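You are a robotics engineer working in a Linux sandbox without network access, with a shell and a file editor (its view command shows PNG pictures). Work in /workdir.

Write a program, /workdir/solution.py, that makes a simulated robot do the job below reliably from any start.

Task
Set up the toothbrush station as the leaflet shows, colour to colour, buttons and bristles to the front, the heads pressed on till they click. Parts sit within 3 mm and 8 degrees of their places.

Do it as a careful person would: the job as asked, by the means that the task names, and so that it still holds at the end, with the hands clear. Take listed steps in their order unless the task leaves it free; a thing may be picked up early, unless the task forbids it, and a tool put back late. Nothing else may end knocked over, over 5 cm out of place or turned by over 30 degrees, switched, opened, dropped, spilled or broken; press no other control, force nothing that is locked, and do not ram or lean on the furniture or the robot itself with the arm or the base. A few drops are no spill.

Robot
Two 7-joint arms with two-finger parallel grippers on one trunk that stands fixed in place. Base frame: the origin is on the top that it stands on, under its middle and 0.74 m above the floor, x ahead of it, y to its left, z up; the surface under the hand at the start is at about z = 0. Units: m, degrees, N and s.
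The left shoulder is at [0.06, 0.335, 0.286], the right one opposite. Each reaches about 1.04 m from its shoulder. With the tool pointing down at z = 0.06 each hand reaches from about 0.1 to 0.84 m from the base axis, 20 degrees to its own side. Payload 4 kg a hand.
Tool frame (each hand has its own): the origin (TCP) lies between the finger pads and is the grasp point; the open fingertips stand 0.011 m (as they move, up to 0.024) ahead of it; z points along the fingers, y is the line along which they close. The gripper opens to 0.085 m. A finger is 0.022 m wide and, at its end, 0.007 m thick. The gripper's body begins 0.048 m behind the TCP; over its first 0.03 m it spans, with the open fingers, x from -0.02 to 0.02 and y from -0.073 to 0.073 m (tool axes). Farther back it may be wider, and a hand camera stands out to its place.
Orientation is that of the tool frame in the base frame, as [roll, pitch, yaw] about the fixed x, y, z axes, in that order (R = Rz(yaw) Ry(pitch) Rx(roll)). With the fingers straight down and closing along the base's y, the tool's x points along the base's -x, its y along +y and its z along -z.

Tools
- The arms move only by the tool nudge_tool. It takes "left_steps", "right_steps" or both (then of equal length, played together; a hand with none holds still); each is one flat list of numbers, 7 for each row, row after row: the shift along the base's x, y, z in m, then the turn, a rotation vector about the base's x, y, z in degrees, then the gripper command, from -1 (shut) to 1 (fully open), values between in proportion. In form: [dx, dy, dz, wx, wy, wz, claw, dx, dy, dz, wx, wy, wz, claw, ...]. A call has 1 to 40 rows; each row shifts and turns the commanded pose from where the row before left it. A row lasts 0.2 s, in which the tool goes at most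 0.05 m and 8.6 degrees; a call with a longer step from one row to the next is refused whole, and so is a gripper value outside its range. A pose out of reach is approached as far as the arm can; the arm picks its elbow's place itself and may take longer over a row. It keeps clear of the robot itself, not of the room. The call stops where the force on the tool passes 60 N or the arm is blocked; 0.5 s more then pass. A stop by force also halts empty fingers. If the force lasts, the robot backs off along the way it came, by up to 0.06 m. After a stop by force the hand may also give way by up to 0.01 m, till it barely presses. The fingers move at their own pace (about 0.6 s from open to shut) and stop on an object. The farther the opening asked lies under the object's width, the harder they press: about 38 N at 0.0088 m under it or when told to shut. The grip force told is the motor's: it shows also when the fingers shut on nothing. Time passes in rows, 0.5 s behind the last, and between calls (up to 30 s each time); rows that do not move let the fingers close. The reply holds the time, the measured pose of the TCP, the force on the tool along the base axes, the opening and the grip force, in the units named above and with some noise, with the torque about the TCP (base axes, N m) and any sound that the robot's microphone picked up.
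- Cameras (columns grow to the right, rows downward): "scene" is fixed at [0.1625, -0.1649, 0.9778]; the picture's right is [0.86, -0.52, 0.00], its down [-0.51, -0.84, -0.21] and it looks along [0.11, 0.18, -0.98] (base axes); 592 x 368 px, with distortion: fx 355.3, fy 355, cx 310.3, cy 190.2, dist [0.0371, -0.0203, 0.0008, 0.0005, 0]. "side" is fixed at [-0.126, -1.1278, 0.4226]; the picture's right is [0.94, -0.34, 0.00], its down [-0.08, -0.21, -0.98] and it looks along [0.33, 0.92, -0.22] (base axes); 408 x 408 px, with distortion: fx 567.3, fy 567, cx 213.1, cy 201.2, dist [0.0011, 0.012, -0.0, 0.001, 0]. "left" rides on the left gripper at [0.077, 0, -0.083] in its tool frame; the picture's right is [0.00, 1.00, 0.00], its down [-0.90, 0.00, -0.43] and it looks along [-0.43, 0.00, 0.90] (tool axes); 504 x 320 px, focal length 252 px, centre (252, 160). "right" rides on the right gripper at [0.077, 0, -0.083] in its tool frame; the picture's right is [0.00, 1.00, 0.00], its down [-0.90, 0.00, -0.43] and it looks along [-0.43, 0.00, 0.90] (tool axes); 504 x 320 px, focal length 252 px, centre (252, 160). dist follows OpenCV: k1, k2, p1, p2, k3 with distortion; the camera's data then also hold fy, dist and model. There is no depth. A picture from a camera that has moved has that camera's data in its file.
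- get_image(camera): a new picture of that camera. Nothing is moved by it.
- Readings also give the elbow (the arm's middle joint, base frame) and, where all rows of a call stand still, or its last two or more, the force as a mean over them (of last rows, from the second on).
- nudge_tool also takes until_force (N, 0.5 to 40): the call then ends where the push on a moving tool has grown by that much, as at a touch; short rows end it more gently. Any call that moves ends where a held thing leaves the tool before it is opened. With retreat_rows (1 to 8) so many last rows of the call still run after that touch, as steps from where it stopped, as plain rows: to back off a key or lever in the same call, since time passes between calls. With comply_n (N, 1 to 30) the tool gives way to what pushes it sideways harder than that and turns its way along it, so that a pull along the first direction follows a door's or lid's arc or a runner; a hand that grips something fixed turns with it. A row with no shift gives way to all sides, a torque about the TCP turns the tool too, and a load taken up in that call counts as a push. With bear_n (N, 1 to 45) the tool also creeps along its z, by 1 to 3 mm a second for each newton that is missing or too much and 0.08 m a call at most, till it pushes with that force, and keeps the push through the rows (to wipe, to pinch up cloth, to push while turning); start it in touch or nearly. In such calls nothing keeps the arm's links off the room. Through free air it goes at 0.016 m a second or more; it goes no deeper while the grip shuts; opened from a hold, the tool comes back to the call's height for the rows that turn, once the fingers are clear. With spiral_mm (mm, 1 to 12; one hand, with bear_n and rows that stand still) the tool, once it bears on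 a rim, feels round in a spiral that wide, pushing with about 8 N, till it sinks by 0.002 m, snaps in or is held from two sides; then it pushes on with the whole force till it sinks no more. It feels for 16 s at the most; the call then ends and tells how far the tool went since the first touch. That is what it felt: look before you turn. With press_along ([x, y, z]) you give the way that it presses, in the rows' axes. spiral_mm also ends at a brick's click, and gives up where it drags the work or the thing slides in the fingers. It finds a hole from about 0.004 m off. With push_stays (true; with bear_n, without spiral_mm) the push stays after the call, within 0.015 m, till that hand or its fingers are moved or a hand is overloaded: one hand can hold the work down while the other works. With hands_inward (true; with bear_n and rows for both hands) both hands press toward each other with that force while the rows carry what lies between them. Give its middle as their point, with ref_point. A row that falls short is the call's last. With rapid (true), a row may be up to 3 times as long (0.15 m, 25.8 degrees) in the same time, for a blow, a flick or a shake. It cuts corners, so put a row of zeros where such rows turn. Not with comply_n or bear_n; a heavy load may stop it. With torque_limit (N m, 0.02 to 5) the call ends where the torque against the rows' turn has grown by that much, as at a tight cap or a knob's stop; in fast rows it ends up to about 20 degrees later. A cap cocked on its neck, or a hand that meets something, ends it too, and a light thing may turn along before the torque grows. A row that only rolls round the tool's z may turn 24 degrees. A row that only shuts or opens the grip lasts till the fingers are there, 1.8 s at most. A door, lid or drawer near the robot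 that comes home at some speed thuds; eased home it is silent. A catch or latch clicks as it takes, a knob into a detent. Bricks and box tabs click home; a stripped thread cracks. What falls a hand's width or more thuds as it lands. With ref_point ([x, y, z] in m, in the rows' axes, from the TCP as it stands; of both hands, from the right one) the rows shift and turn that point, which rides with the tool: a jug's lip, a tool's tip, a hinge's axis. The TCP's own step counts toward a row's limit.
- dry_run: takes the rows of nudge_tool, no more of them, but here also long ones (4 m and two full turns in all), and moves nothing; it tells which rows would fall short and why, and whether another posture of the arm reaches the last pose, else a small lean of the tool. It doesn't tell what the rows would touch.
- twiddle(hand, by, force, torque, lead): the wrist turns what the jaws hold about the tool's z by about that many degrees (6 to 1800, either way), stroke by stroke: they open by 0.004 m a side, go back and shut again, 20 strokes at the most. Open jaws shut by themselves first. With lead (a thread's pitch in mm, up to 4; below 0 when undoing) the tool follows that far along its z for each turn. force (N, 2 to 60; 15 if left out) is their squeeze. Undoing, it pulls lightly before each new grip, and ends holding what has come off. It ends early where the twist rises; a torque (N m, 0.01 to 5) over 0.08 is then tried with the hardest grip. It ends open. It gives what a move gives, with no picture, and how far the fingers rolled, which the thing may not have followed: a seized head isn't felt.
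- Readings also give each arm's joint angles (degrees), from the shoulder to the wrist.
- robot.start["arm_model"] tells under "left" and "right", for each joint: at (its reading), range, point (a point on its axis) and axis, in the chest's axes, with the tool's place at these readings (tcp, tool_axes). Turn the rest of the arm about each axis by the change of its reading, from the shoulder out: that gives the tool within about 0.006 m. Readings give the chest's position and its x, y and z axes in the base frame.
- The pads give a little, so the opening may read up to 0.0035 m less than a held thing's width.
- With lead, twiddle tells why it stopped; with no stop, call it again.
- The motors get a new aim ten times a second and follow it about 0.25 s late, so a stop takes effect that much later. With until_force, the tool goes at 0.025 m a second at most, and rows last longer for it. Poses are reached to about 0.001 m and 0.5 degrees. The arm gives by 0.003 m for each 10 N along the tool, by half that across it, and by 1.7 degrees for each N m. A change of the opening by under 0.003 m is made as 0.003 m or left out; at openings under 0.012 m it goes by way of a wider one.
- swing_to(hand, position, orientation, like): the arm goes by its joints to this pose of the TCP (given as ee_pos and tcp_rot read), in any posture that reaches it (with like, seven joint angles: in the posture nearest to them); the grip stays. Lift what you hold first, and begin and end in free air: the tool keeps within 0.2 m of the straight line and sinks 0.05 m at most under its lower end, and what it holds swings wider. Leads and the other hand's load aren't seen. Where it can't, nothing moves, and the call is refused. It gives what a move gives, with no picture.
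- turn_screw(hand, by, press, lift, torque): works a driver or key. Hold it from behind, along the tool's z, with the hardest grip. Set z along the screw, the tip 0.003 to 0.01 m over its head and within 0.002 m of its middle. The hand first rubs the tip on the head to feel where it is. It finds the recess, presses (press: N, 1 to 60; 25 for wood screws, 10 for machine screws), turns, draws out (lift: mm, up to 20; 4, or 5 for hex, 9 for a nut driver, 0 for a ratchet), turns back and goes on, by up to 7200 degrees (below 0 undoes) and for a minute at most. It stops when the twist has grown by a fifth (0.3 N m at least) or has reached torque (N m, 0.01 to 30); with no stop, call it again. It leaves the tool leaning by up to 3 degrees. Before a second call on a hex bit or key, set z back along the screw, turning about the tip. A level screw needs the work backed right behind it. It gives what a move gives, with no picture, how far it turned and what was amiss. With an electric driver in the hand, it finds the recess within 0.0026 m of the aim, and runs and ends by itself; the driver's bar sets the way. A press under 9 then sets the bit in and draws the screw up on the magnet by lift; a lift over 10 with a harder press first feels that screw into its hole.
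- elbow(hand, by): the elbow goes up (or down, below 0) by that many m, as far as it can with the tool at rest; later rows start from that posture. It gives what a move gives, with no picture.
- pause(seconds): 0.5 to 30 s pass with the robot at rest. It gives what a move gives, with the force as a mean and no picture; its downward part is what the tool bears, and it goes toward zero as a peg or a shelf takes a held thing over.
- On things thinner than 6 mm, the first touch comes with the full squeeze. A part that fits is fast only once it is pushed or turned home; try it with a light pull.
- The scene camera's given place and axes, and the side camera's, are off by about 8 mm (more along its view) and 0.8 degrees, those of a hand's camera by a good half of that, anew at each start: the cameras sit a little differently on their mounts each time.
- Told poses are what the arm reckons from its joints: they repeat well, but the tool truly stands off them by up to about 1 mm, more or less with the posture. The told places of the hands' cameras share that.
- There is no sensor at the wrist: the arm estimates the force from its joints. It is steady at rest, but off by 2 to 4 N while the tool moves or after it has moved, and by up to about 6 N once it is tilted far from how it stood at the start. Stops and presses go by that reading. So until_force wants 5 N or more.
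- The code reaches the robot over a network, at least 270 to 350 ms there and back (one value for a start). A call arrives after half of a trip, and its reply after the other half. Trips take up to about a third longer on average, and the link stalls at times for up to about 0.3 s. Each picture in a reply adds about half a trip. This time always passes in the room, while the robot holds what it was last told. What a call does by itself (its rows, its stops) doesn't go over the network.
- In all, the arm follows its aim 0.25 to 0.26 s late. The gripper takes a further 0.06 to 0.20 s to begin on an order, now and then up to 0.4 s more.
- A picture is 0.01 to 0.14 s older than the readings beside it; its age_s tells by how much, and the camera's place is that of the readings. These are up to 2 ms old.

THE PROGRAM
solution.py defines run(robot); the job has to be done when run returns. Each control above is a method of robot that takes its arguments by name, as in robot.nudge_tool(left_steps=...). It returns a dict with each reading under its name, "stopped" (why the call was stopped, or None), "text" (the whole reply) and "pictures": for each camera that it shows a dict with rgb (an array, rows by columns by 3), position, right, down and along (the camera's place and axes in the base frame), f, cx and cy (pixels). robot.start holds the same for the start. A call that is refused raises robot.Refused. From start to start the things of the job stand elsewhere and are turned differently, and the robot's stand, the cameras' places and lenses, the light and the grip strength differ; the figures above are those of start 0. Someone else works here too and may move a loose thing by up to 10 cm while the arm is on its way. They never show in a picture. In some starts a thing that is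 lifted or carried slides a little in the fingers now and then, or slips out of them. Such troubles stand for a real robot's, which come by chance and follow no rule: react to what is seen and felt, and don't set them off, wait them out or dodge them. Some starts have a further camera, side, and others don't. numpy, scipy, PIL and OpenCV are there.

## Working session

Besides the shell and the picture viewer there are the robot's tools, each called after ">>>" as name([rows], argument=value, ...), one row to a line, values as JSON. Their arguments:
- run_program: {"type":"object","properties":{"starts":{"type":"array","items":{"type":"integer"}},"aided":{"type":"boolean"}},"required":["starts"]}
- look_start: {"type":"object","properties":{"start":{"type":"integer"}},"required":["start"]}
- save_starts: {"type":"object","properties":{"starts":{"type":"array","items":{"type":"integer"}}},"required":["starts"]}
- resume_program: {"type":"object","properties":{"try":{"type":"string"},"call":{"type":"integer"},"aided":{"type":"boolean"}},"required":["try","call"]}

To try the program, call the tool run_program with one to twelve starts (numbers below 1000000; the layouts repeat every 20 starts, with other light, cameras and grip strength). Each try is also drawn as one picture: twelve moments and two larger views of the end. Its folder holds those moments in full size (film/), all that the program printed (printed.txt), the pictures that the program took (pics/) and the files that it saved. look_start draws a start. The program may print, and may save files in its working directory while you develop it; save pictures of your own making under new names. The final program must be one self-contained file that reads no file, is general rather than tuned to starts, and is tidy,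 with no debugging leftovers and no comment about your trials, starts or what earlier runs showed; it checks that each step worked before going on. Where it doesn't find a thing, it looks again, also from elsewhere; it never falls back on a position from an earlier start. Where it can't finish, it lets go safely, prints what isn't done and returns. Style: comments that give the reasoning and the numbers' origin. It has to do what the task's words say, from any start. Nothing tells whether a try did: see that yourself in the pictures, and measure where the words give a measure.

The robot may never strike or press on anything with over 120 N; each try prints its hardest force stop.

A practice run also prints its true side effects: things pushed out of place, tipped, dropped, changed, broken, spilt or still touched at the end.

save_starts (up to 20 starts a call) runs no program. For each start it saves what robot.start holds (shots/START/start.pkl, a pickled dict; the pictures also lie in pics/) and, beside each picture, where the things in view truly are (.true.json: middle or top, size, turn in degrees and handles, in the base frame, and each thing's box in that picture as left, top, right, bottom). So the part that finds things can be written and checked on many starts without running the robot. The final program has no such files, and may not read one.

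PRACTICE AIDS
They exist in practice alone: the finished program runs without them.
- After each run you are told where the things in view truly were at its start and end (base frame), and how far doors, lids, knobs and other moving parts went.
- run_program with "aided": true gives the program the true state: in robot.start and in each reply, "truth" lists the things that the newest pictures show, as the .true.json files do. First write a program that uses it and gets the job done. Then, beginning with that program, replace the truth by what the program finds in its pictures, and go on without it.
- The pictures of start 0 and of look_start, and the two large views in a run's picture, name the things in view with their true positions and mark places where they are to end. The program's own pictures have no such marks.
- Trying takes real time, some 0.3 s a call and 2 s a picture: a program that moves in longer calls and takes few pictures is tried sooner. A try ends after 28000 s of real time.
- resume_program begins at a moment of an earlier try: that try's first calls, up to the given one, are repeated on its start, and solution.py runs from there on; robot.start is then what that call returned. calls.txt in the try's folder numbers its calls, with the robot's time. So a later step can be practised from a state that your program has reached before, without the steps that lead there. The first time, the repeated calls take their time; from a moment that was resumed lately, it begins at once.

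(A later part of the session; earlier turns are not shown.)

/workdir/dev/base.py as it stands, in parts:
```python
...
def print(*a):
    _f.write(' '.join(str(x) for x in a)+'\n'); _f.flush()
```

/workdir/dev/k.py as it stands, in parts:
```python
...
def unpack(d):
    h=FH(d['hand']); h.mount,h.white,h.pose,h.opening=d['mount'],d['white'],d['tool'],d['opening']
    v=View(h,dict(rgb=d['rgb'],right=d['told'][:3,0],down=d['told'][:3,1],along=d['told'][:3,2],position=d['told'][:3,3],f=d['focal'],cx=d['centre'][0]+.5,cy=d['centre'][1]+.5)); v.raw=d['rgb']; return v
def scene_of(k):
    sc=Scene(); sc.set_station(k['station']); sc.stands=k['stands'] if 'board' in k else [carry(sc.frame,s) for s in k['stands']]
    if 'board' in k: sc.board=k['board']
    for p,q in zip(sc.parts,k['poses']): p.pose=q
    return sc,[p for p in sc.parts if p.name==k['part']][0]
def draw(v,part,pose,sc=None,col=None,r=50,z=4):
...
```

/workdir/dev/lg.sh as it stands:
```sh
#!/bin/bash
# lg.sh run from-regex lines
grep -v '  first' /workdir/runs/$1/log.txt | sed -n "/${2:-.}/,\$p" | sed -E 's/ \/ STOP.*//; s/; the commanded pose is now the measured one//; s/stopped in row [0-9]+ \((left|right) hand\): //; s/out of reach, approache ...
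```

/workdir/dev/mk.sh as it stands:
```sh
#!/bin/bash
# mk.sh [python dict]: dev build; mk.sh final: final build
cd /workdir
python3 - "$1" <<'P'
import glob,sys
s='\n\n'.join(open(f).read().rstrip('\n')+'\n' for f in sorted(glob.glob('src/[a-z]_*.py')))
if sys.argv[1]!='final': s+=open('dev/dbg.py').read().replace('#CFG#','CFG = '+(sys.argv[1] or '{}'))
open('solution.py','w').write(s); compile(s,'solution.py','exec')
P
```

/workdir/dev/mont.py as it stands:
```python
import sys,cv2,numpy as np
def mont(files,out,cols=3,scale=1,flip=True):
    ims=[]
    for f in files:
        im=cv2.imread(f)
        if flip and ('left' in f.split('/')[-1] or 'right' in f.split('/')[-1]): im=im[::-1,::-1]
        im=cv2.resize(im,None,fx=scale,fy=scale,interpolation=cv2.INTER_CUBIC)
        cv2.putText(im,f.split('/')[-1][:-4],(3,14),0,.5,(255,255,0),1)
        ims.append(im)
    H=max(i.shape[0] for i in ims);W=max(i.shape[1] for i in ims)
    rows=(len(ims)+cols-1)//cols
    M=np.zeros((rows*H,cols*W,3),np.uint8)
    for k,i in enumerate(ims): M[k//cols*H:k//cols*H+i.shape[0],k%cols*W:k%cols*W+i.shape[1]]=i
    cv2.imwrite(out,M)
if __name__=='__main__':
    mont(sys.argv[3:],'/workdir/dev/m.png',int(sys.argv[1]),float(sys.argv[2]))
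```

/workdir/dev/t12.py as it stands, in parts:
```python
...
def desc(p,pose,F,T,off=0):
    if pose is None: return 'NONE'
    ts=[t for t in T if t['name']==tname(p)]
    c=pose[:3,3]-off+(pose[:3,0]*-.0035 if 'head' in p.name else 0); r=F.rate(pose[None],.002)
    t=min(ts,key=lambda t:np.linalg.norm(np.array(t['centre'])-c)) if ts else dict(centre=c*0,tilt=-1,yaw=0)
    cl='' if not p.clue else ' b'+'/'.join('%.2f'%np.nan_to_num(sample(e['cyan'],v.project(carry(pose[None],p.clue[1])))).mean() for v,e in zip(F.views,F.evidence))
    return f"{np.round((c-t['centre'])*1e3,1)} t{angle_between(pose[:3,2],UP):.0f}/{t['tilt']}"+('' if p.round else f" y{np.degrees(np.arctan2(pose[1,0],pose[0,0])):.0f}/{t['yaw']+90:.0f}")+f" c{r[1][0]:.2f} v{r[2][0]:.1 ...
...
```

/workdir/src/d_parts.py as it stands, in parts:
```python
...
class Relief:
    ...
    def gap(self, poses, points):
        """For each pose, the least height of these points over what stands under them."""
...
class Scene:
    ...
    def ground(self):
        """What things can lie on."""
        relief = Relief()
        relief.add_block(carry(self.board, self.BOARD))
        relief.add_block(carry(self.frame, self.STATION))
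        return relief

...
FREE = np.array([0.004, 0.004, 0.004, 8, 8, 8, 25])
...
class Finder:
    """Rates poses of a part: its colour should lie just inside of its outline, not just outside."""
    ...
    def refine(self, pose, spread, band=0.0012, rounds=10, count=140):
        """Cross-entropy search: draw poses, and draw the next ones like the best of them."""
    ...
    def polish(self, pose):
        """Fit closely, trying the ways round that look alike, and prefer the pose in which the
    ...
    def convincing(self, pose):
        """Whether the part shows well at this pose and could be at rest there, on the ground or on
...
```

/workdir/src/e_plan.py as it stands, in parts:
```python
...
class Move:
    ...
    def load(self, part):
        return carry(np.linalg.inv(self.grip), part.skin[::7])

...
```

```bash
cd /workdir && dev/lg.sh 022_start30 'try_shaft blue' 70 160; grep 'first' runs/022_start30/log.txt | cut -c1-140
```

```text
452|1586s ! try_shaft blue ring True
458|1598s find HEAD pink l [312 -66 15] t94 y19 err[-1.1 0.8 1.1] Tt84 y-70.0 c0.82 v2.0
458|1598s ! changed HEAD orange [365 -146 44] t0 y-2 err[-0.9 -0.7 0.0] Tt0 y-90.0 was None
458|1598s plan l hold1 ASIDE [225 -144 44] t0 lean 34>60 yaw 19 cost 1.9 stop 0
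465|1629s grasp w13.2 F34 [312 -66 15] t94 y19 err[-0.7 0.7 1.1] Tt84 y-70.0
477|1660s find HEAD pink l [180 -156 14] t95 y-110 err[-0.8 0.7 -1.4] Tt94 y-76.0 c0.78 v2.0
484|1683s find HEAD pink l [179 -156 15] t94 y14 err[-1.8 -0.1 6.1] Tt94 y-76.0 c0.70 v2.0
484|1683s plan l hold0 ASIDE [250 -144 16] t90 lean 6>10 yaw 194 cost 0.1 stop 0
490|1714s grasp w10.8 F43 [181 -156 15] t94 y14 err[-0.6 -0.1 6.1] Tt94 y-76.0
501|1742s find HEAD pink l [249 -146 20] t83 y-105 err[-0.3 -0.1 -0.3] Tt84 y165.0 c0.78 v2.0
501|1742s plan l hold0 ASIDE [250 -144 44] t0 lean 28>55 yaw 75 cost 0.6 stop 0
507|1763s grasp w11.2 F43 [249 -146 20] t83 y-105 err[-0.1 0.2 -0.3] Tt84 y165.0
508|1771s ! nudge_tool heard: thud / the held thing left the tool
508|1771s ! move failed left [0.26 -0.13 0.16 -27.24 34.78 166.71] [0.26 -0.14 0.09 -27.62 47.44 210.21] [31 42 -16 95 -40 59 -6]
509|1772s ! SETBACK it slipped out of the fingers
517|1788s ! search HEAD pink [258 -147 16] t92 y-155 err[0.0 1.1 0.6] Tt91 y-142.0
524|1807s find HEAD pink l [258 -148 16] t92 y-153 err[0.2 0.3 0.6] Tt91 y-142.0 c0.82 v2.0
524|1807s plan r hold1 ASIDE [400 -94 44] t0 lean 37>55 yaw 297 cost 1.4 stop 0
531|1833s grasp w14.1 F40 [258 -148 16] t92 y-153 err[0.0 0.8 0.6] Tt91 y-149.0
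544|1874s find HEAD pink r [394 -93 44] t0 y16 err[-1.5 0.1 -0.0] Tt0 y-76.0 c0.55 v2.0
544|1874s plan r hold0 final lean 0>0 yaw 196 cost -0.0 stop 0
550|1894s grasp w10.8 F43 [394 -92 44] t0 y16 err[-1.8 -0.2 -0.0] Tt1 y-74.0
552|1900s load [300 44 222] t0 y0 err[-1.2 0.7 -0.4] Tt1 y-90.0 S [299.5 80.5] 0.0
554|1904s insert off [-0.2 0.8 9.9] F [-1 1 2]
555|1908s   ~moved pink brush [301 46 93] by 2 t1
555|1908s   ~moved pink brush ring [301 47 148] by 3 t0
555|1908s   nudge_tool heard: snap
555|1908s press off [1.3 2.5 -2.2] F [-1 -1 1]
564|1927s find HEAD orange r None 
577|1969s ! search HEAD orange [487 5 6] t94 y91 err[125.4 149.9 -34.9] Tt0 y-90.0
584|1989s find HEAD orange r None 
590|2004s ! search HEAD orange [481 177 36] t16 y-149 err[186.4 135.0 -149.8] Tt1 y-90.0
599|2027s find HEAD orange l None 
606|2049s ! search HEAD orange [486 -2 7] t92 y-176 err[127.4 143.2 -37.4] Tt0 y-90.0
612|2064s find HEAD orange l [537 -359 11] t83 y-76 err[174.7 -153.9 -36.3] Tt0 y-90.0 c0.53 v1.0
619|2091s find HEAD orange r [345 -124 15] t94 y-48 err[-17.1 21.6 -25.9] Tt0 y-90.0 c0.67 v1.0
619|2091s ! SETBACK it was not to be seen
619|2091s ! try_shaft begins HEAD orange
625|2112s find HEAD orange r None 
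631|2131s ! SETBACK the fingers closed on nothing
640|2147s ! search HEAD orange [301 181 40] t92 y87 err[3.3 133.7 -147.4] Tt1 y-90.0
647|2166s find HEAD orange l None 
653|2183s ! search HEAD orange [485 149 6] t94 y91 err[187.1 104.9 -177.9] Tt1 y-90.0
658|2201s !! CRASH Traceback (most recent call last):
  File "solution.py", line 1806, in run
    try: _run(_Robot(robot))
         ~~~~^^^^^^^^^^^^^^^
  File "solution.py", line 1688, in run
    missing = job.run()
  File "solution.py", line 1677, in run
    self.advance(part)
    ~~~~~~~~~~~~^^^^^^
  File "solution.py", line 1653, in advance
    if not self.locate(part):
           ~~~~~~~~~~~^^^^^^
  File "solution.py", line 1431, in locate
    part.pose = self.look_closely(part, taken)
                ~~~~~~~~~~~~~~~~~^^^^^^^^^^^^^
  File "solution.py", line 1398, in look_closely
    part.views = self.look(part.last_seen, 0.19 + 0.7 * part.hull[:, 2].max(), taken, part)
                 ~~~~~~~~~^^^^^^^^^^^^^^^^^^^^^^^^^^^^^^^^^^^^^^^^^^^^^^^^^^^^^^^^^^^^^^^^^
  File "solution.py", line 1390, in look
    hand.set_jaws(FULL_OPENING)
    ~~~~~~~~~~~~~^^^^^^^^^^^^^^
  File "solution.py", line 325, in set_jaws
    self.nudge([self.pose] * 2)
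    ~~~~~~~~~~^^^^^^^^^^^^^^^^^
  File "solution.py", line 250, in nudge
    self.call(self.robot.nudge_tool, **{self.name + '_steps': [float(v) for v in steps]}, **options)
    ~~~~~~~~~^^^^^^^^^^^^^^^^^^^^^^^^^^^^^^^^^^^^^^^^^^^^^^^^^^^^^^^^^^^^^^^^^^^^^^^^^^^^^^^^^^^^^^^
47|676s   first pink handle [300 46 92] t0 y-1 err[0.1 1.8 0.0] true t0 y-89.0
47|676s   first orange handle [300 95 92] t0 y4 err[0.1 -0.9 0.0] true t0 y-91.0
47|676s   first blue handle [300 145 92] t0 y7 err[0.4 -1.7 0.0] true t0 y-91.0
47|676s   first pink ring None
47|676s   first orange ring None
47|676s   first blue ring None
47|676s   first HEAD pink handle [312 -66 20] t83 y20 err[-1.5 0.5 -0.3] true t84 y-70.0
47|676s   first HEAD orange handle None
47|676s   first HEAD blue handle None
47|676s   first sand timer [244 -301 12] t90 err[-0.3 0.1 -0.0] true t90 y1.0
```

View /workdir/runs/022_start30/film.png

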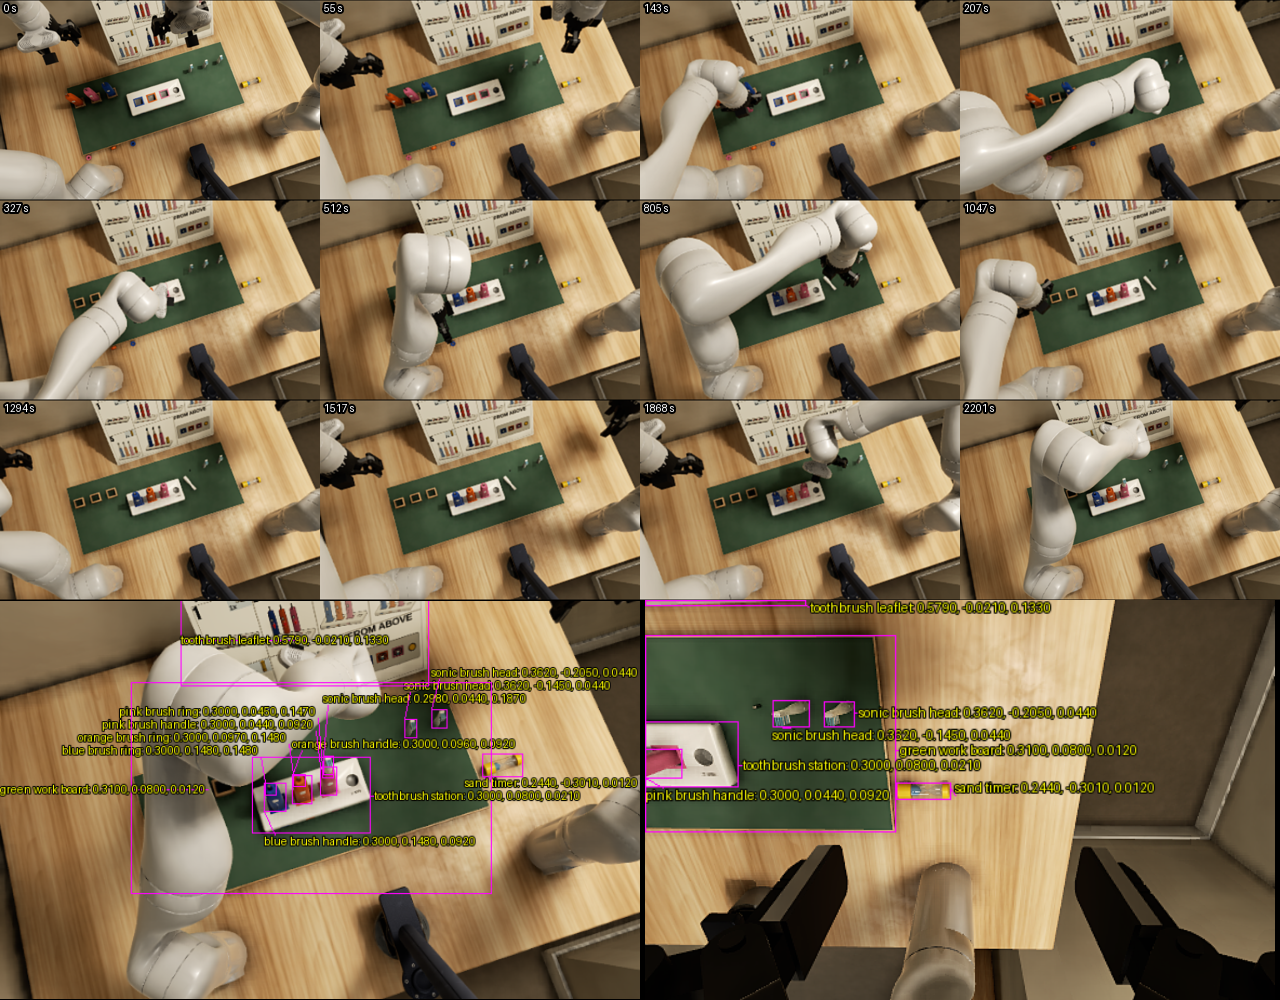

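```bash
cd /workdir && grep -h bearings runs/021_start30/log.txt runs/022_start30/log.txt runs/021_start{25,38,66,37,39}/log.txt | cut -c1-200; cat > dev/t36.py <<'E'
exec(open('/workdir/dev/t12.py').read().split("if __name__")[0])
ks=[k for k in pickle.load(open('/workdir/runs/022_start30/keep.pkl','rb')) if k['kind']=='find' and 'head' in k['part']]
rows=[]
for i,k in enumerate(ks):
    if i not in (0,2,6,7): continue
    sc,p=scene_of(k); V=[unpack(v) for v in k['views']]; F=Finder(sc,p,V)
    q=F.polish(F.refine(k['starts'][0],FREE*.7,.003,5)); print(i,p.name,desc(p,q,F,k['truth']),F.convincing(q),'gap',F.ground.gap(q,p.hull))
    rows.append(np.hstack([draw(v,p,q,col=c,r=55,z=2) for v in V for c in (None,'pale','cyan')]))
cv2.imwrite('/workdir/dev/m.png',np.vstack(rows))
E
OMP_NUM_THREADS=1 python3 dev/t36.py
```

```text
35|84s bearings True [ 0.29940413  0.08057287 -0.08347062] [-5.9 1.2 -9.5 0.1 1.0 11.7][225 217 205] [-0.0 6.1 2.2 8.2 -7.9 -2.4][188 184 163]
47|676s bearings True [0.29945481 0.08053232 0.03651091] [-5.0 1.1 -10.5 1.1 -2.1 11.8][142 113 100] [-0.4 6.4 2.0 10.3 -7.3 -4.7][121 100 86]
34|79s bearings True [ 0.29948536 -0.1201718  -0.09051259] [-7.3 0.3 -1.0 0.3 -1.3 -4.9][227 211 190] [1.9 0.2 1.7 2.0 -1.2 -8.7][227 220 202]
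35|81s bearings True [ 0.3504584  -0.12007695  0.10957871] [-6.2 1.2 -3.4 2.4 0.9 3.9][228 205 176] [0.3 -2.6 -3.6 -4.6 14.8 5.2][220 205 184]
34|79s bearings True [ 0.3005002  -0.12023967 -0.03954032] [-2.8 -2.4 10.0 3.4 5.3 9.9][228 214 192] [1.9 -1.5 -2.9 0.6 -0.4 -0.4][198 189 173]
36|86s bearings True [ 0.30056229 -0.02065217 -0.02407255] [-0.6 1.7 1.2 3.2 -4.2 -3.8][235 231 218] [-0.1 3.0 -0.3 1.3 -4.8 -0.6][255 255 254]
34|77s bearings True [ 0.34976563 -0.02043752 -0.02389715] [1.0 -2.0 -0.2 2.3 4.2 2.4][243 233 216] [1.4 0.7 -4.8 0.4 0.5 -2.3][238 237 229]
0 head for the pink handle [-1.1  0.8  1.1] t94/84 y19/20 c0.82 v2.0 b0.41/0.11 True gap 0.0
2 head for the pink handle [-1.8 -0.1  6.1] t94/94 y14/14 c0.70 v2.0 b0.62/0.06 True gap 0.0
6 head for the orange handle [-1.   0.6  0. ] t0/0 y-5/0 c0.46 v2.0 b0.96/0.65 False gap 0.0
7 head for the orange handle [123.3 141.9 -34.9] t94/0 y94/0 c0.25 v2.0 b0.34/0.67 False gap 0.0
```

View /workdir/dev/m.png

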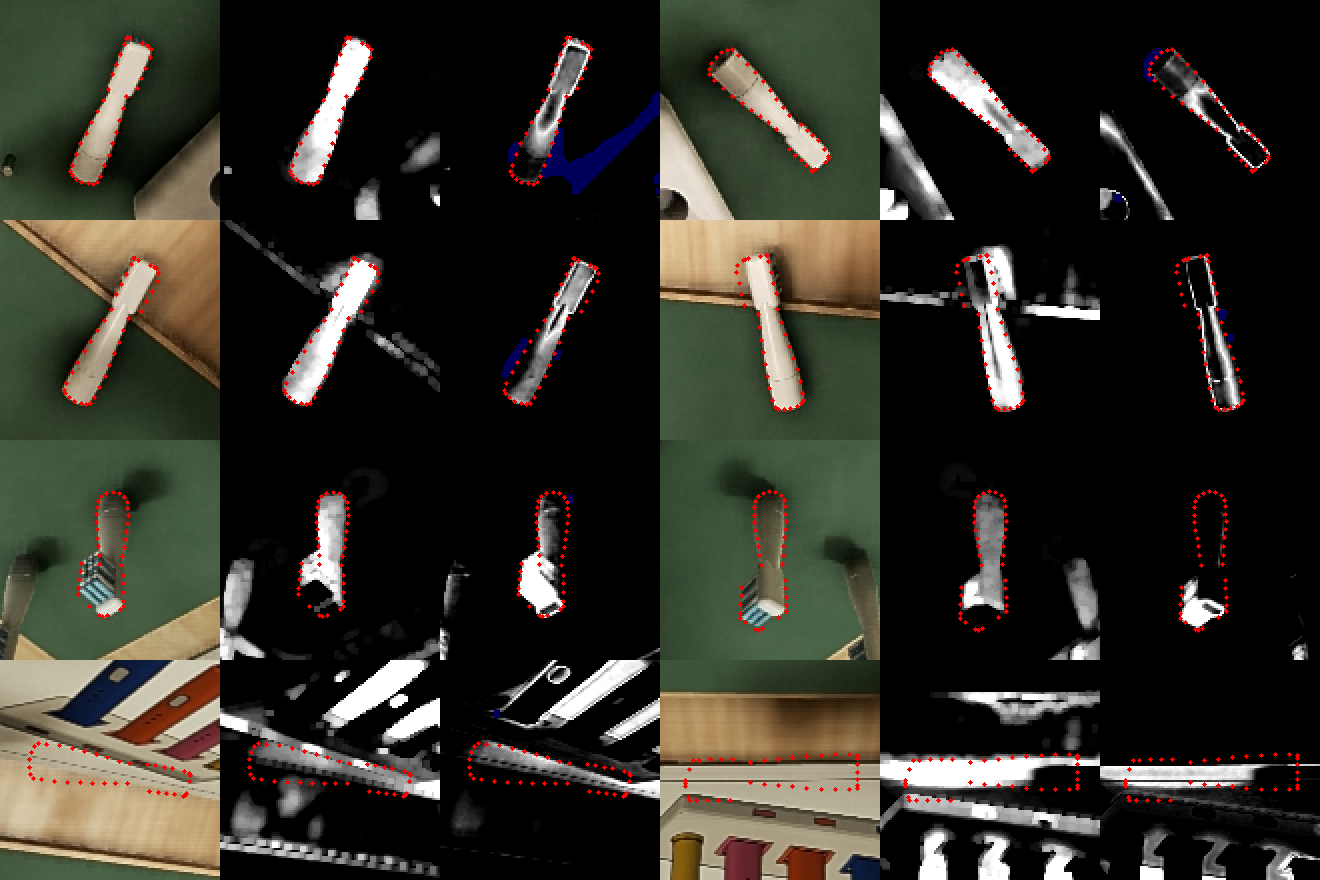

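```bash
cd /workdir && dev/mk.sh "dict(keep=1,limit=3200,drops={'orange handle':-1,'pink ring':-1,'HEAD pink':-1,'HEAD blue':-1,'timer':-1})"
```

```text
(no output)
```

>>> run_program(starts=[21,33,44,55], aided=true)

```text
start 21: the program ran to its end; ended at 1819 s after 675 calls; force stops 0; side effects: none; picture: runs/023_start21/film.png
truly, at the start (base frame, m): blue brush handle middle [0.42, 0.19, 0.084], turned -90.0 degrees; blue brush ring middle [0.201, 0.287, 0.005], turned -110.0 degrees; orange brush handle middle [0.42, 0.32, 0.084], turned -90.0 degrees; orange brush ring middle [0.242, 0.192, 0.014], turned 153.0 degrees; pink brush handle middle [0.42, 0.255, 0.084], turned -90.0 degrees; pink brush ring middle [0.199, 0.186, 0.005], turned 22.0 degrees; sand timer middle [0.243, -0.257, 0.047], turned -36.0 degrees; sonic brush head middle [0.412, -0.135, 0.044], turned -90.0 degrees; sonic brush head middle [0.412, -0.195, 0.044], turned -90.0 degrees; sonic brush head middle [0.412, -0.255, 0.044], turned -90.0 degrees; toothbrush station middle [0.35, 0.03, 0.021], turned -90.0 degrees; toothbrush leaflet middle [0.631, 0.096, 0.133], turned -86.0 degrees; green work board middle [0.36, 0.03, 0.012], turned -90.0 degrees
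truly, at the end (base frame, m): blue brush handle middle [0.35, 0.098, 0.092], turned -90.0 degrees; blue brush ring middle [0.35, 0.098, 0.148], turned -102.0 degrees; orange brush handle middle [0.35, 0.045, 0.092], turned -90.0 degrees; orange brush ring middle [0.35, 0.046, 0.147], turned 123.0 degrees; pink brush handle middle [0.35, -0.006, 0.092], turned -89.0 degrees; pink brush ring middle [0.35, -0.007, 0.148], turned -82.0 degrees; sand timer middle [0.35, -0.054, 0.055], turned -58.0 degrees; sonic brush head middle [0.348, -0.006, 0.187], turned -91.0 degrees; sonic brush head middle [0.347, 0.045, 0.187], turned -89.0 degrees; sonic brush head middle [0.308, -0.238, 0.017], turned 7.0 degrees
orange handle: it slipped out of the fingers
pink ring: it slipped out of the fingers
orange ring: it is no longer where it was
head for the pink handle: it slipped out of the fingers
head for the blue handle: it slipped out of the fingers
head for the blue handle: it slipped out of the fingers
head for the blue handle: it was not to be seen
sand timer: it slipped out of the fingers
Not done: head for the blue handle

start 33: the program ran to its end; ended at 1802 s after 702 calls; force stops 0; side effects: none; picture: runs/023_start33/film.png
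truly, at the start (base frame, m): blue brush handle middle [0.42, 0.09, 0.084], turned -90.0 degrees; blue brush ring middle [0.263, 0.071, 0.014], turned -68.0 degrees; orange brush handle middle [0.42, 0.22, 0.084], turned -90.0 degrees; orange brush ring middle [0.23, 0.013, 0.014], turned 49.0 degrees; pink brush handle middle [0.42, 0.155, 0.084], turned -90.0 degrees; pink brush ring middle [0.296, 0.226, 0.014], turned -125.0 degrees; sand timer middle [0.257, -0.105, 0.047], turned 148.0 degrees; sonic brush head middle [0.412, -0.235, 0.044], turned -90.0 degrees; sonic brush head middle [0.412, -0.295, 0.044], turned -90.0 degrees; sonic brush head middle [0.412, -0.355, 0.044], turned -90.0 degrees; toothbrush leaflet middle [0.645, -0.096, 0.133], turned -91.0 degrees; toothbrush station middle [0.35, -0.07, 0.021], turned -90.0 degrees; green work board middle [0.36, -0.07, 0.012], turned -90.0 degrees
truly, at the end (base frame, m): blue brush handle middle [0.35, -0.002, 0.092], turned -89.0 degrees; blue brush ring middle [0.35, -0.002, 0.147], turned -37.0 degrees; orange brush handle middle [0.35, -0.054, 0.092], turned -89.0 degrees; orange brush ring middle [0.35, -0.055, 0.148], turned 43.0 degrees; pink brush handle middle [0.35, -0.106, 0.092], turned -90.0 degrees; pink brush ring middle [0.35, -0.106, 0.148], turned 178.0 degrees; sand timer middle [0.351, -0.154, 0.055], turned 62.0 degrees; sonic brush head middle [0.347, -0.106, 0.187], turned -90.0 degrees; sonic brush head middle [0.347, -0.054, 0.187], turned -90.0 degrees; sonic brush head middle [0.347, -0.002, 0.187], turned -89.0 degrees; toothbrush station middle [0.35, -0.07, 0.021], turned -90.0 degrees
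orange handle: it slipped out of the fingers
orange handle: the hand did not get over it
pink ring: it slipped out of the fingers
head for the pink handle: it slipped out of the fingers
head for the blue handle: it slipped out of the fingers
head for the blue handle: it slipped out of the fingers
sand timer: it slipped out of the fingers
The station is set up.

start 44: the program ran to its end; ended at 1312 s after 516 calls; force stops 0; side effects: none; picture: runs/023_start44/film.png
truly, at the start (base frame, m): blue brush handle middle [0.37, 0.19, 0.084], turned -90.0 degrees; blue brush ring middle [0.216, 0.118, 0.014], turned -51.0 degrees; orange brush handle middle [0.37, 0.32, 0.084], turned -90.0 degrees; orange brush ring middle [0.234, 0.169, 0.014], turned -56.0 degrees; pink brush handle middle [0.37, 0.255, 0.084], turned -90.0 degrees; pink brush ring middle [0.165, 0.42, 0.005], turned -39.0 degrees; sand timer middle [0.202, -0.042, 0.047], turned 152.0 degrees; sonic brush head middle [0.362, -0.135, 0.044], turned -90.0 degrees; sonic brush head middle [0.362, -0.195, 0.044], turned -90.0 degrees; sonic brush head middle [0.362, -0.255, 0.044], turned -90.0 degrees; toothbrush leaflet middle [0.566, 0.02, 0.133], turned -89.0 degrees; toothbrush station middle [0.3, 0.03, 0.021], turned -90.0 degrees; green work board middle [0.31, 0.03, 0.012], turned -90.0 degrees
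truly, at the end (base frame, m): blue brush handle middle [0.3, 0.098, 0.092], turned -90.0 degrees; blue brush ring middle [0.3, 0.098, 0.148], turned -52.0 degrees; orange brush handle middle [0.3, 0.046, 0.092], turned -90.0 degrees; orange brush ring middle [0.3, 0.045, 0.148], turned -58.0 degrees; pink brush handle middle [0.3, -0.006, 0.092], turned -90.0 degrees; sand timer middle [0.301, -0.053, 0.055], turned 53.0 degrees; sonic brush head middle [0.297, -0.006, 0.187], turned -90.0 degrees; sonic brush head middle [0.297, 0.046, 0.187], turned -89.0 degrees; sonic brush head middle [0.297, 0.098, 0.187], turned -89.0 degrees
orange handle: it slipped out of the fingers
pink ring: it slipped out of the fingers
head for the pink handle: it slipped out of the fingers
head for the blue handle: it slipped out of the fingers
sand timer: it slipped out of the fingers
sand timer: it did not get there
sand timer: it did not get there
The station is set up.

start 55: the program ran to its end; ended at 123 s after 50 calls; force stops 0; side effects: none; picture: runs/023_start55/film.png
truly, at the start (base frame, m): blue brush handle middle [0.42, 0.14, 0.084], turned -90.0 degrees; blue brush ring middle [0.216, 0.347, 0.005], turned 117.0 degrees; orange brush handle middle [0.42, 0.27, 0.084], turned -90.0 degrees; orange brush ring middle [0.236, 0.237, 0.014], turned -105.0 degrees; pink brush handle middle [0.42, 0.205, 0.084], turned -90.0 degrees; pink brush ring middle [0.221, 0.277, 0.014], turned 43.0 degrees; sand timer middle [0.248, 0.004, 0.047], turned -44.0 degrees; sonic brush head middle [0.412, -0.185, 0.044], turned -90.0 degrees; sonic brush head middle [0.412, -0.245, 0.044], turned -90.0 degrees; sonic brush head middle [0.412, -0.305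, 0.044], turned -90.0 degrees; toothbrush leaflet middle [0.626, 0.019, 0.133], turned -87.0 degrees; toothbrush station middle [0.35, -0.02, 0.021], turned -90.0 degrees; green work board middle [0.36, -0.02, 0.012], turned -90.0 degrees
truly, at the end (base frame, m): blue brush handle middle [0.42, 0.14, 0.084], turned -90.0 degrees; blue brush ring middle [0.216, 0.347, 0.005], turned 117.0 degrees; orange brush handle middle [0.42, 0.27, 0.084], turned -90.0 degrees; orange brush ring middle [0.236, 0.237, 0.014], turned -105.0 degrees; pink brush handle middle [0.42, 0.205, 0.084], turned -90.0 degrees; pink brush ring middle [0.221, 0.277, 0.014], turned 43.0 degrees; sand timer middle [0.248, 0.004, 0.047], turned -44.0 degrees; sonic brush head middle [0.412, -0.185, 0.044], turned -90.0 degrees; sonic brush head middle [0.412, -0.245, 0.044], turned -90.0 degrees; sonic brush head middle [0.412, -0.305, 0.044], turned -90.0 degrees
Not done: the station was not found
```

```bash
cd /workdir && cat runs/023_start55/log.txt | cut -c1-200 | head -20; ls runs/023_start55/pics/*.png | grep -v 000_ | head -30 | xargs -n1 basename | tr '\n' ' '; python3 dev/mont.py 3 0.85 $(ls runs/023_start55/pics/*.png | grep -v 000_ | head -12)
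```

```text
48|115s bearings False None [0.0 0.0 0.0 0.0 0.0 0.0][225 215 198] [0.0 0.0 0.0 0.0 0.0 0.0][225 215 198]
48|115s   first pink handle None
48|115s   first orange handle None
48|115s   first blue handle None
48|115s   first pink ring None
48|115s   first orange ring None
48|115s   first blue ring None
48|115s   first HEAD pink handle None
48|115s   first HEAD orange handle None
48|115s   first HEAD blue handle None
48|115s   first sand timer None
50|122s end pics 18 elbows 5 max elbow y-wall 0.518 real 89s cpu 7
011_right.png 013_right.png 017_right.png 021_right.png 023_right.png 027_right.png 031_right.png 034_right.png 037_right.png 039_right.png 043_right.png 046_right.png 050_right.png 053_right.png 056_right.png 058_right.png 062_right.png 065_right.png 
```

View /workdir/dev/m.png

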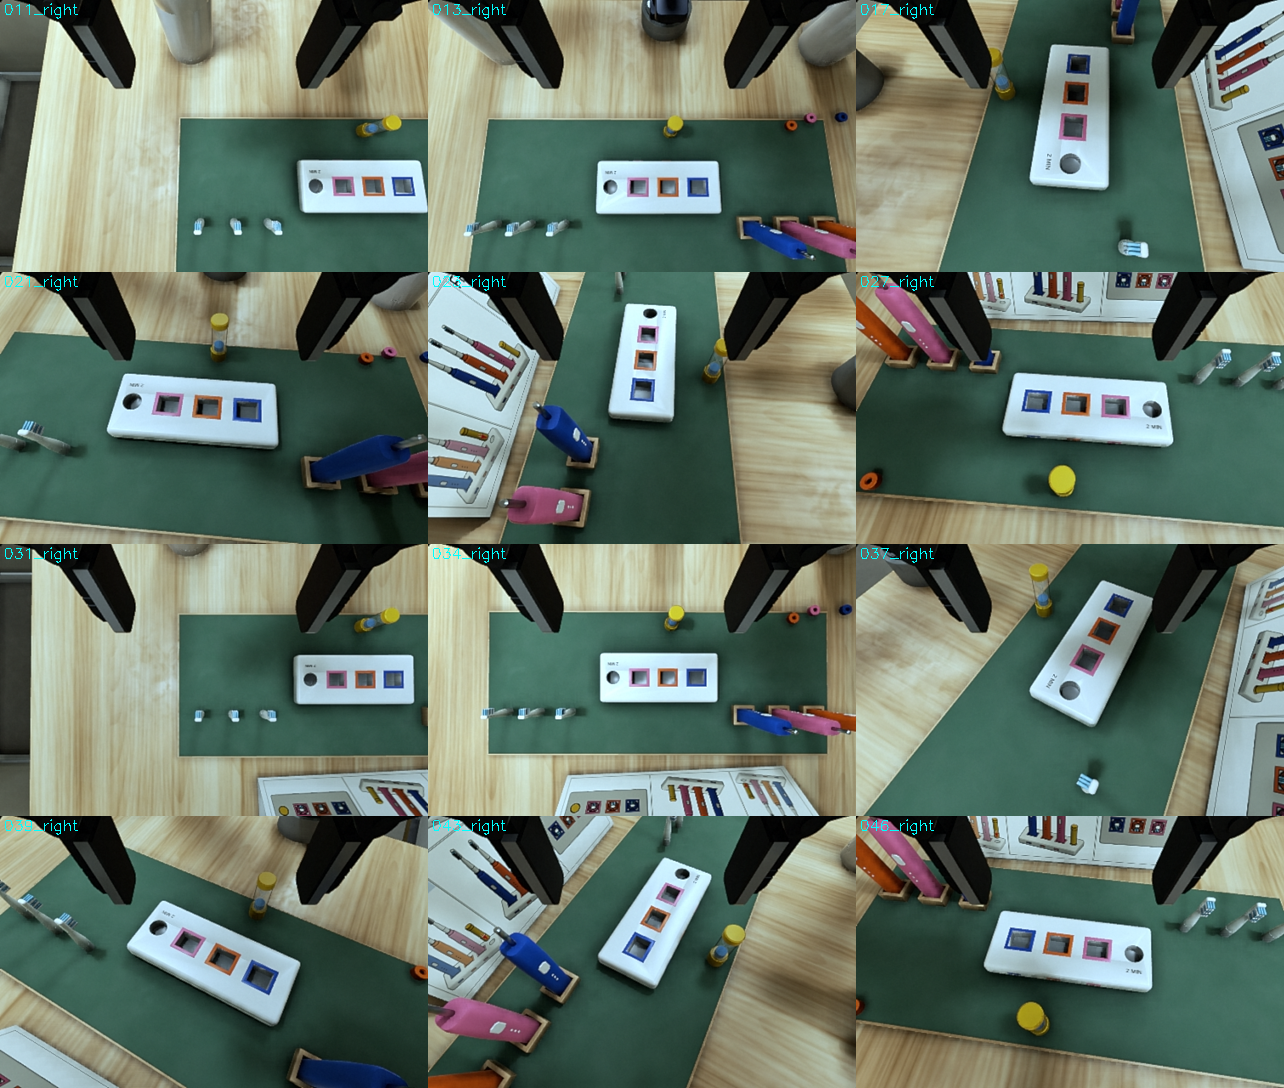

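>>> save_starts(starts=[200,201,202,203,204,205,206,207,208,209,210,211,212,213,214,215,216,217,218,219])

```text
shots/200: start.pkl, pics/000_scene.true.json, pics/000_right.true.json, pics/000_left.true.json, pics/000_side.true.json
shots/201: start.pkl, pics/000_scene.true.json, pics/000_right.true.json, pics/000_left.true.json, pics/000_side.true.json
shots/202: start.pkl, pics/000_scene.true.json, pics/000_right.true.json, pics/000_left.true.json, pics/000_side.true.json
shots/203: start.pkl, pics/000_scene.true.json, pics/000_right.true.json, pics/000_left.true.json, pics/000_side.true.json
shots/204: start.pkl, pics/000_scene.true.json, pics/000_right.true.json, pics/000_left.true.json, pics/000_side.true.json
shots/205: start.pkl, pics/000_scene.true.json, pics/000_right.true.json, pics/000_left.true.json, pics/000_side.true.json
shots/206: start.pkl, pics/000_scene.true.json, pics/000_right.true.json, pics/000_left.true.json, pics/000_side.true.json
shots/207: start.pkl, pics/000_scene.true.json, pics/000_right.true.json, pics/000_left.true.json, pics/000_side.true.json
shots/208: start.pkl, pics/000_scene.true.json, pics/000_right.true.json, pics/000_left.true.json, pics/000_side.true.json
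shots/209: start.pkl, pics/000_scene.true.json, pics/000_right.true.json, pics/000_left.true.json, pics/000_side.true.json
shots/210: start.pkl, pics/000_scene.true.json, pics/000_right.true.json, pics/000_left.true.json, pics/000_side.true.json
shots/211: start.pkl, pics/000_scene.true.json, pics/000_right.true.json, pics/000_left.true.json, pics/000_side.true.json
shots/212: start.pkl, pics/000_scene.true.json, pics/000_right.true.json, pics/000_left.true.json, pics/000_side.true.json
shots/213: start.pkl, pics/000_scene.true.json, pics/000_right.true.json, pics/000_left.true.json, pics/000_side.true.json
shots/214: start.pkl, pics/000_scene.true.json, pics/000_right.true.json, pics/000_left.true.json, pics/000_side.true.json
shots/215: start.pkl, pics/000_scene.true.json, pics/000_right.true.json, pics/000_left.true.json, pics/000_side.true.json
shots/216: start.pkl, pics/000_scene.true.json, pics/000_right.true.json, pics/000_left.true.json, pics/000_side.true.json
shots/217: start.pkl, pics/000_scene.true.json, pics/000_right.true.json, pics/000_left.true.json, pics/000_side.true.json
shots/218: start.pkl, pics/000_scene.true.json, pics/000_right.true.json, pics/000_left.true.json, pics/000_side.true.json
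shots/219: start.pkl, pics/000_scene.true.json, pics/000_right.true.json, pics/000_left.true.json, pics/000_side.true.json
```

```bash
cd /workdir; ls shots | tr '\n' ' '; ls -R shots/200; python3 -c "
import json,glob
f=glob.glob('shots/200/pics/*left*.true.json')+glob.glob('shots/200/*left*.true.json'); print(open(f[0]).read()[:900])"; df -h . | tail -1
```

```text
0 1 10 11 12 13 14 15 16 17 18 19 2 200 201 202 203 204 205 206 207 208 209 210 211 212 213 214 215 216 217 218 219 3 4 5 6 7 8 9 shots/200:
pics
start.pkl

shots/200/pics:
000_left.json
000_left.png
000_left.true.json
000_right.json
000_right.png
000_right.true.json
000_scene.json
000_scene.png
000_scene.true.json
000_side.json
000_side.png
000_side.true.json
{"time_s": 0.0, "things": [{"name": "blue brush handle", "centre": [0.37, 0.09, 0.084], "size": [0.027, 0.023, 0.15], "yaw": -90.0, "tilt": 0, "foot_top_z": [0.009, 0.159], "box": [159, 48, 208, 77]}, {"name": "blue brush ring", "centre": [0.153, 0.085, 0.005], "size": [0.019, 0.019, 0.009], "yaw": -23.0, "tilt": 180, "foot_top_z": [0.0, 0.009]}, {"name": "orange brush handle", "centre": [0.37, 0.22, 0.084], "size": [0.027, 0.023, 0.15], "yaw": -90.0, "tilt": 0, "foot_top_z": [0.009, 0.159], "box": [286, 47, 331, 77]}, {"name": "orange brush ring", "centre": [0.194, -0.071, 0.014], "size": [0.019, 0.019, 0.009], "yaw": -56.0, "tilt": 0, "foot_top_z": [0.009, 0.018]}, {"name": "pink brush handle", "centre": [0.37, 0.155, 0.084], "size": [0.027, 0.023, 0.15], "yaw": -90.0, "tilt": 0, "foot_top_z": [0.009, 0.159], "box": [231, 48, 259, 77]}, {"name": "pink brush ring", "centre": [0.201, -0.
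/dev/vda        252G  3.2G   79G   4% /
```

>>> save_starts(starts=[220,221,222,223,224,225,226,227,228,229,230,231,232,233,234,235,236,237,238,239])

```text
shots/220: start.pkl, pics/000_scene.true.json, pics/000_right.true.json, pics/000_left.true.json, pics/000_side.true.json
shots/221: start.pkl, pics/000_scene.true.json, pics/000_right.true.json, pics/000_left.true.json, pics/000_side.true.json
shots/222: start.pkl, pics/000_scene.true.json, pics/000_right.true.json, pics/000_left.true.json, pics/000_side.true.json
shots/223: start.pkl, pics/000_scene.true.json, pics/000_right.true.json, pics/000_left.true.json, pics/000_side.true.json
shots/224: start.pkl, pics/000_scene.true.json, pics/000_right.true.json, pics/000_left.true.json, pics/000_side.true.json
shots/225: start.pkl, pics/000_scene.true.json, pics/000_right.true.json, pics/000_left.true.json, pics/000_side.true.json
shots/226: start.pkl, pics/000_scene.true.json, pics/000_right.true.json, pics/000_left.true.json, pics/000_side.true.json
shots/227: start.pkl, pics/000_scene.true.json, pics/000_right.true.json, pics/000_left.true.json, pics/000_side.true.json
shots/228: start.pkl, pics/000_scene.true.json, pics/000_right.true.json, pics/000_left.true.json, pics/000_side.true.json
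shots/229: start.pkl, pics/000_scene.true.json, pics/000_right.true.json, pics/000_left.true.json, pics/000_side.true.json
shots/230: start.pkl, pics/000_scene.true.json, pics/000_right.true.json, pics/000_left.true.json, pics/000_side.true.json
shots/231: start.pkl, pics/000_scene.true.json, pics/000_right.true.json, pics/000_left.true.json, pics/000_side.true.json
shots/232: start.pkl, pics/000_scene.true.json, pics/000_right.true.json, pics/000_left.true.json, pics/000_side.true.json
shots/233: start.pkl, pics/000_scene.true.json, pics/000_right.true.json, pics/000_left.true.json, pics/000_side.true.json
shots/234: start.pkl, pics/000_scene.true.json, pics/000_right.true.json, pics/000_left.true.json, pics/000_side.true.json
shots/235: start.pkl, pics/000_scene.true.json, pics/000_right.true.json, pics/000_left.true.json, pics/000_side.true.json
shots/236: start.pkl, pics/000_scene.true.json, pics/000_right.true.json, pics/000_left.true.json, pics/000_side.true.json
shots/237: start.pkl, pics/000_scene.true.json, pics/000_right.true.json, pics/000_left.true.json, pics/000_side.true.json
shots/238: start.pkl, pics/000_scene.true.json, pics/000_right.true.json, pics/000_left.true.json, pics/000_side.true.json
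shots/239: start.pkl, pics/000_scene.true.json, pics/000_right.true.json, pics/000_left.true.json, pics/000_side.true.json
```

>>> save_starts(starts=[240,241,242,243,244,245,246,247,248,249,250,251,252,253,254,255,256,257,258,259])

```text
shots/240: start.pkl, pics/000_scene.true.json, pics/000_right.true.json, pics/000_left.true.json, pics/000_side.true.json
shots/241: start.pkl, pics/000_scene.true.json, pics/000_right.true.json, pics/000_left.true.json, pics/000_side.true.json
shots/242: start.pkl, pics/000_scene.true.json, pics/000_right.true.json, pics/000_left.true.json, pics/000_side.true.json
shots/243: start.pkl, pics/000_scene.true.json, pics/000_right.true.json, pics/000_left.true.json, pics/000_side.true.json
shots/244: start.pkl, pics/000_scene.true.json, pics/000_right.true.json, pics/000_left.true.json, pics/000_side.true.json
shots/245: start.pkl, pics/000_scene.true.json, pics/000_right.true.json, pics/000_left.true.json, pics/000_side.true.json
shots/246: start.pkl, pics/000_scene.true.json, pics/000_right.true.json, pics/000_left.true.json, pics/000_side.true.json
shots/247: start.pkl, pics/000_scene.true.json, pics/000_right.true.json, pics/000_left.true.json, pics/000_side.true.json
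shots/248: start.pkl, pics/000_scene.true.json, pics/000_right.true.json, pics/000_left.true.json, pics/000_side.true.json
shots/249: start.pkl, pics/000_scene.true.json, pics/000_right.true.json, pics/000_left.true.json, pics/000_side.true.json
shots/250: start.pkl, pics/000_scene.true.json, pics/000_right.true.json, pics/000_left.true.json, pics/000_side.true.json
shots/251: start.pkl, pics/000_scene.true.json, pics/000_right.true.json, pics/000_left.true.json, pics/000_side.true.json
shots/252: start.pkl, pics/000_scene.true.json, pics/000_right.true.json, pics/000_left.true.json, pics/000_side.true.json
shots/253: start.pkl, pics/000_scene.true.json, pics/000_right.true.json, pics/000_left.true.json, pics/000_side.true.json
shots/254: start.pkl, pics/000_scene.true.json, pics/000_right.true.json, pics/000_left.true.json, pics/000_side.true.json
shots/255: start.pkl, pics/000_scene.true.json, pics/000_right.true.json, pics/000_left.true.json, pics/000_side.true.json
shots/256: start.pkl, pics/000_scene.true.json, pics/000_right.true.json, pics/000_left.true.json, pics/000_side.true.json
shots/257: start.pkl, pics/000_scene.true.json, pics/000_right.true.json, pics/000_left.true.json, pics/000_side.true.json
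shots/258: start.pkl, pics/000_scene.true.json, pics/000_right.true.json, pics/000_left.true.json, pics/000_side.true.json
shots/259: start.pkl, pics/000_scene.true.json, pics/000_right.true.json, pics/000_left.true.json, pics/000_side.true.json
```

>>> save_starts(starts=[260,261,262,263,264,265,266,267,268,269,270,271,272,273,274,275,276,277,278,279])

```text
shots/260: start.pkl, pics/000_scene.true.json, pics/000_right.true.json, pics/000_left.true.json, pics/000_side.true.json
shots/261: start.pkl, pics/000_scene.true.json, pics/000_right.true.json, pics/000_left.true.json, pics/000_side.true.json
shots/262: start.pkl, pics/000_scene.true.json, pics/000_right.true.json, pics/000_left.true.json, pics/000_side.true.json
shots/263: start.pkl, pics/000_scene.true.json, pics/000_right.true.json, pics/000_left.true.json, pics/000_side.true.json
shots/264: start.pkl, pics/000_scene.true.json, pics/000_right.true.json, pics/000_left.true.json, pics/000_side.true.json
shots/265: start.pkl, pics/000_scene.true.json, pics/000_right.true.json, pics/000_left.true.json, pics/000_side.true.json
shots/266: start.pkl, pics/000_scene.true.json, pics/000_right.true.json, pics/000_left.true.json, pics/000_side.true.json
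shots/267: start.pkl, pics/000_scene.true.json, pics/000_right.true.json, pics/000_left.true.json, pics/000_side.true.json
shots/268: start.pkl, pics/000_scene.true.json, pics/000_right.true.json, pics/000_left.true.json, pics/000_side.true.json
shots/269: start.pkl, pics/000_scene.true.json, pics/000_right.true.json, pics/000_left.true.json, pics/000_side.true.json
shots/270: start.pkl, pics/000_scene.true.json, pics/000_right.true.json, pics/000_left.true.json, pics/000_side.true.json
shots/271: start.pkl, pics/000_scene.true.json, pics/000_right.true.json, pics/000_left.true.json, pics/000_side.true.json
shots/272: start.pkl, pics/000_scene.true.json, pics/000_right.true.json, pics/000_left.true.json, pics/000_side.true.json
shots/273: start.pkl, pics/000_scene.true.json, pics/000_right.true.json, pics/000_left.true.json, pics/000_side.true.json
shots/274: start.pkl, pics/000_scene.true.json, pics/000_right.true.json, pics/000_left.true.json, pics/000_side.true.json
shots/275: start.pkl, pics/000_scene.true.json, pics/000_right.true.json, pics/000_left.true.json, pics/000_side.true.json
shots/276: start.pkl, pics/000_scene.true.json, pics/000_right.true.json, pics/000_left.true.json, pics/000_side.true.json
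shots/277: start.pkl, pics/000_scene.true.json, pics/000_right.true.json, pics/000_left.true.json, pics/000_side.true.json
shots/278: start.pkl, pics/000_scene.true.json, pics/000_right.true.json, pics/000_left.true.json, pics/000_side.true.json
shots/279: start.pkl, pics/000_scene.true.json, pics/000_right.true.json, pics/000_left.true.json, pics/000_side.true.json
```

>>> save_starts(starts=[280,281,282,283,284,285,286,287,288,289,290,291,292,293,294,295,296,297,298,299])

```text
shots/280: start.pkl, pics/000_scene.true.json, pics/000_right.true.json, pics/000_left.true.json, pics/000_side.true.json
shots/281: start.pkl, pics/000_scene.true.json, pics/000_right.true.json, pics/000_left.true.json, pics/000_side.true.json
shots/282: start.pkl, pics/000_scene.true.json, pics/000_right.true.json, pics/000_left.true.json, pics/000_side.true.json
shots/283: start.pkl, pics/000_scene.true.json, pics/000_right.true.json, pics/000_left.true.json, pics/000_side.true.json
shots/284: start.pkl, pics/000_scene.true.json, pics/000_right.true.json, pics/000_left.true.json, pics/000_side.true.json
shots/285: start.pkl, pics/000_scene.true.json, pics/000_right.true.json, pics/000_left.true.json, pics/000_side.true.json
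shots/286: start.pkl, pics/000_scene.true.json, pics/000_right.true.json, pics/000_left.true.json, pics/000_side.true.json
shots/287: start.pkl, pics/000_scene.true.json, pics/000_right.true.json, pics/000_left.true.json, pics/000_side.true.json
shots/288: start.pkl, pics/000_scene.true.json, pics/000_right.true.json, pics/000_left.true.json, pics/000_side.true.json
shots/289: start.pkl, pics/000_scene.true.json, pics/000_right.true.json, pics/000_left.true.json, pics/000_side.true.json
shots/290: start.pkl, pics/000_scene.true.json, pics/000_right.true.json, pics/000_left.true.json, pics/000_side.true.json
shots/291: start.pkl, pics/000_scene.true.json, pics/000_right.true.json, pics/000_left.true.json, pics/000_side.true.json
shots/292: start.pkl, pics/000_scene.true.json, pics/000_right.true.json, pics/000_left.true.json, pics/000_side.true.json
shots/293: start.pkl, pics/000_scene.true.json, pics/000_right.true.json, pics/000_left.true.json, pics/000_side.true.json
shots/294: start.pkl, pics/000_scene.true.json, pics/000_right.true.json, pics/000_left.true.json, pics/000_side.true.json
shots/295: start.pkl, pics/000_scene.true.json, pics/000_right.true.json, pics/000_left.true.json, pics/000_side.true.json
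shots/296: start.pkl, pics/000_scene.true.json, pics/000_right.true.json, pics/000_left.true.json, pics/000_side.true.json
shots/297: start.pkl, pics/000_scene.true.json, pics/000_right.true.json, pics/000_left.true.json, pics/000_side.true.json
shots/298: start.pkl, pics/000_scene.true.json, pics/000_right.true.json, pics/000_left.true.json, pics/000_side.true.json
shots/299: start.pkl, pics/000_scene.true.json, pics/000_right.true.json, pics/000_left.true.json, pics/000_side.true.json
```

>>> save_starts(starts=[300,301,302,303,304,305,306,307,308,309,310,311,312,313,314,315,316,317,318,319])

```text
shots/300: start.pkl, pics/000_scene.true.json, pics/000_right.true.json, pics/000_left.true.json, pics/000_side.true.json
shots/301: start.pkl, pics/000_scene.true.json, pics/000_right.true.json, pics/000_left.true.json, pics/000_side.true.json
shots/302: start.pkl, pics/000_scene.true.json, pics/000_right.true.json, pics/000_left.true.json, pics/000_side.true.json
shots/303: start.pkl, pics/000_scene.true.json, pics/000_right.true.json, pics/000_left.true.json, pics/000_side.true.json
shots/304: start.pkl, pics/000_scene.true.json, pics/000_right.true.json, pics/000_left.true.json, pics/000_side.true.json
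shots/305: start.pkl, pics/000_scene.true.json, pics/000_right.true.json, pics/000_left.true.json, pics/000_side.true.json
shots/306: start.pkl, pics/000_scene.true.json, pics/000_right.true.json, pics/000_left.true.json, pics/000_side.true.json
shots/307: start.pkl, pics/000_scene.true.json, pics/000_right.true.json, pics/000_left.true.json, pics/000_side.true.json
shots/308: start.pkl, pics/000_scene.true.json, pics/000_right.true.json, pics/000_left.true.json, pics/000_side.true.json
shots/309: start.pkl, pics/000_scene.true.json, pics/000_right.true.json, pics/000_left.true.json, pics/000_side.true.json
shots/310: start.pkl, pics/000_scene.true.json, pics/000_right.true.json, pics/000_left.true.json, pics/000_side.true.json
shots/311: start.pkl, pics/000_scene.true.json, pics/000_right.true.json, pics/000_left.true.json, pics/000_side.true.json
shots/312: start.pkl, pics/000_scene.true.json, pics/000_right.true.json, pics/000_left.true.json, pics/000_side.true.json
shots/313: start.pkl, pics/000_scene.true.json, pics/000_right.true.json, pics/000_left.true.json, pics/000_side.true.json
shots/314: start.pkl, pics/000_scene.true.json, pics/000_right.true.json, pics/000_left.true.json, pics/000_side.true.json
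shots/315: start.pkl, pics/000_scene.true.json, pics/000_right.true.json, pics/000_left.true.json, pics/000_side.true.json
shots/316: start.pkl, pics/000_scene.true.json, pics/000_right.true.json, pics/000_left.true.json, pics/000_side.true.json
shots/317: start.pkl, pics/000_scene.true.json, pics/000_right.true.json, pics/000_left.true.json, pics/000_side.true.json
shots/318: start.pkl, pics/000_scene.true.json, pics/000_right.true.json, pics/000_left.true.json, pics/000_side.true.json
shots/319: start.pkl, pics/000_scene.true.json, pics/000_right.true.json, pics/000_left.true.json, pics/000_side.true.json
```

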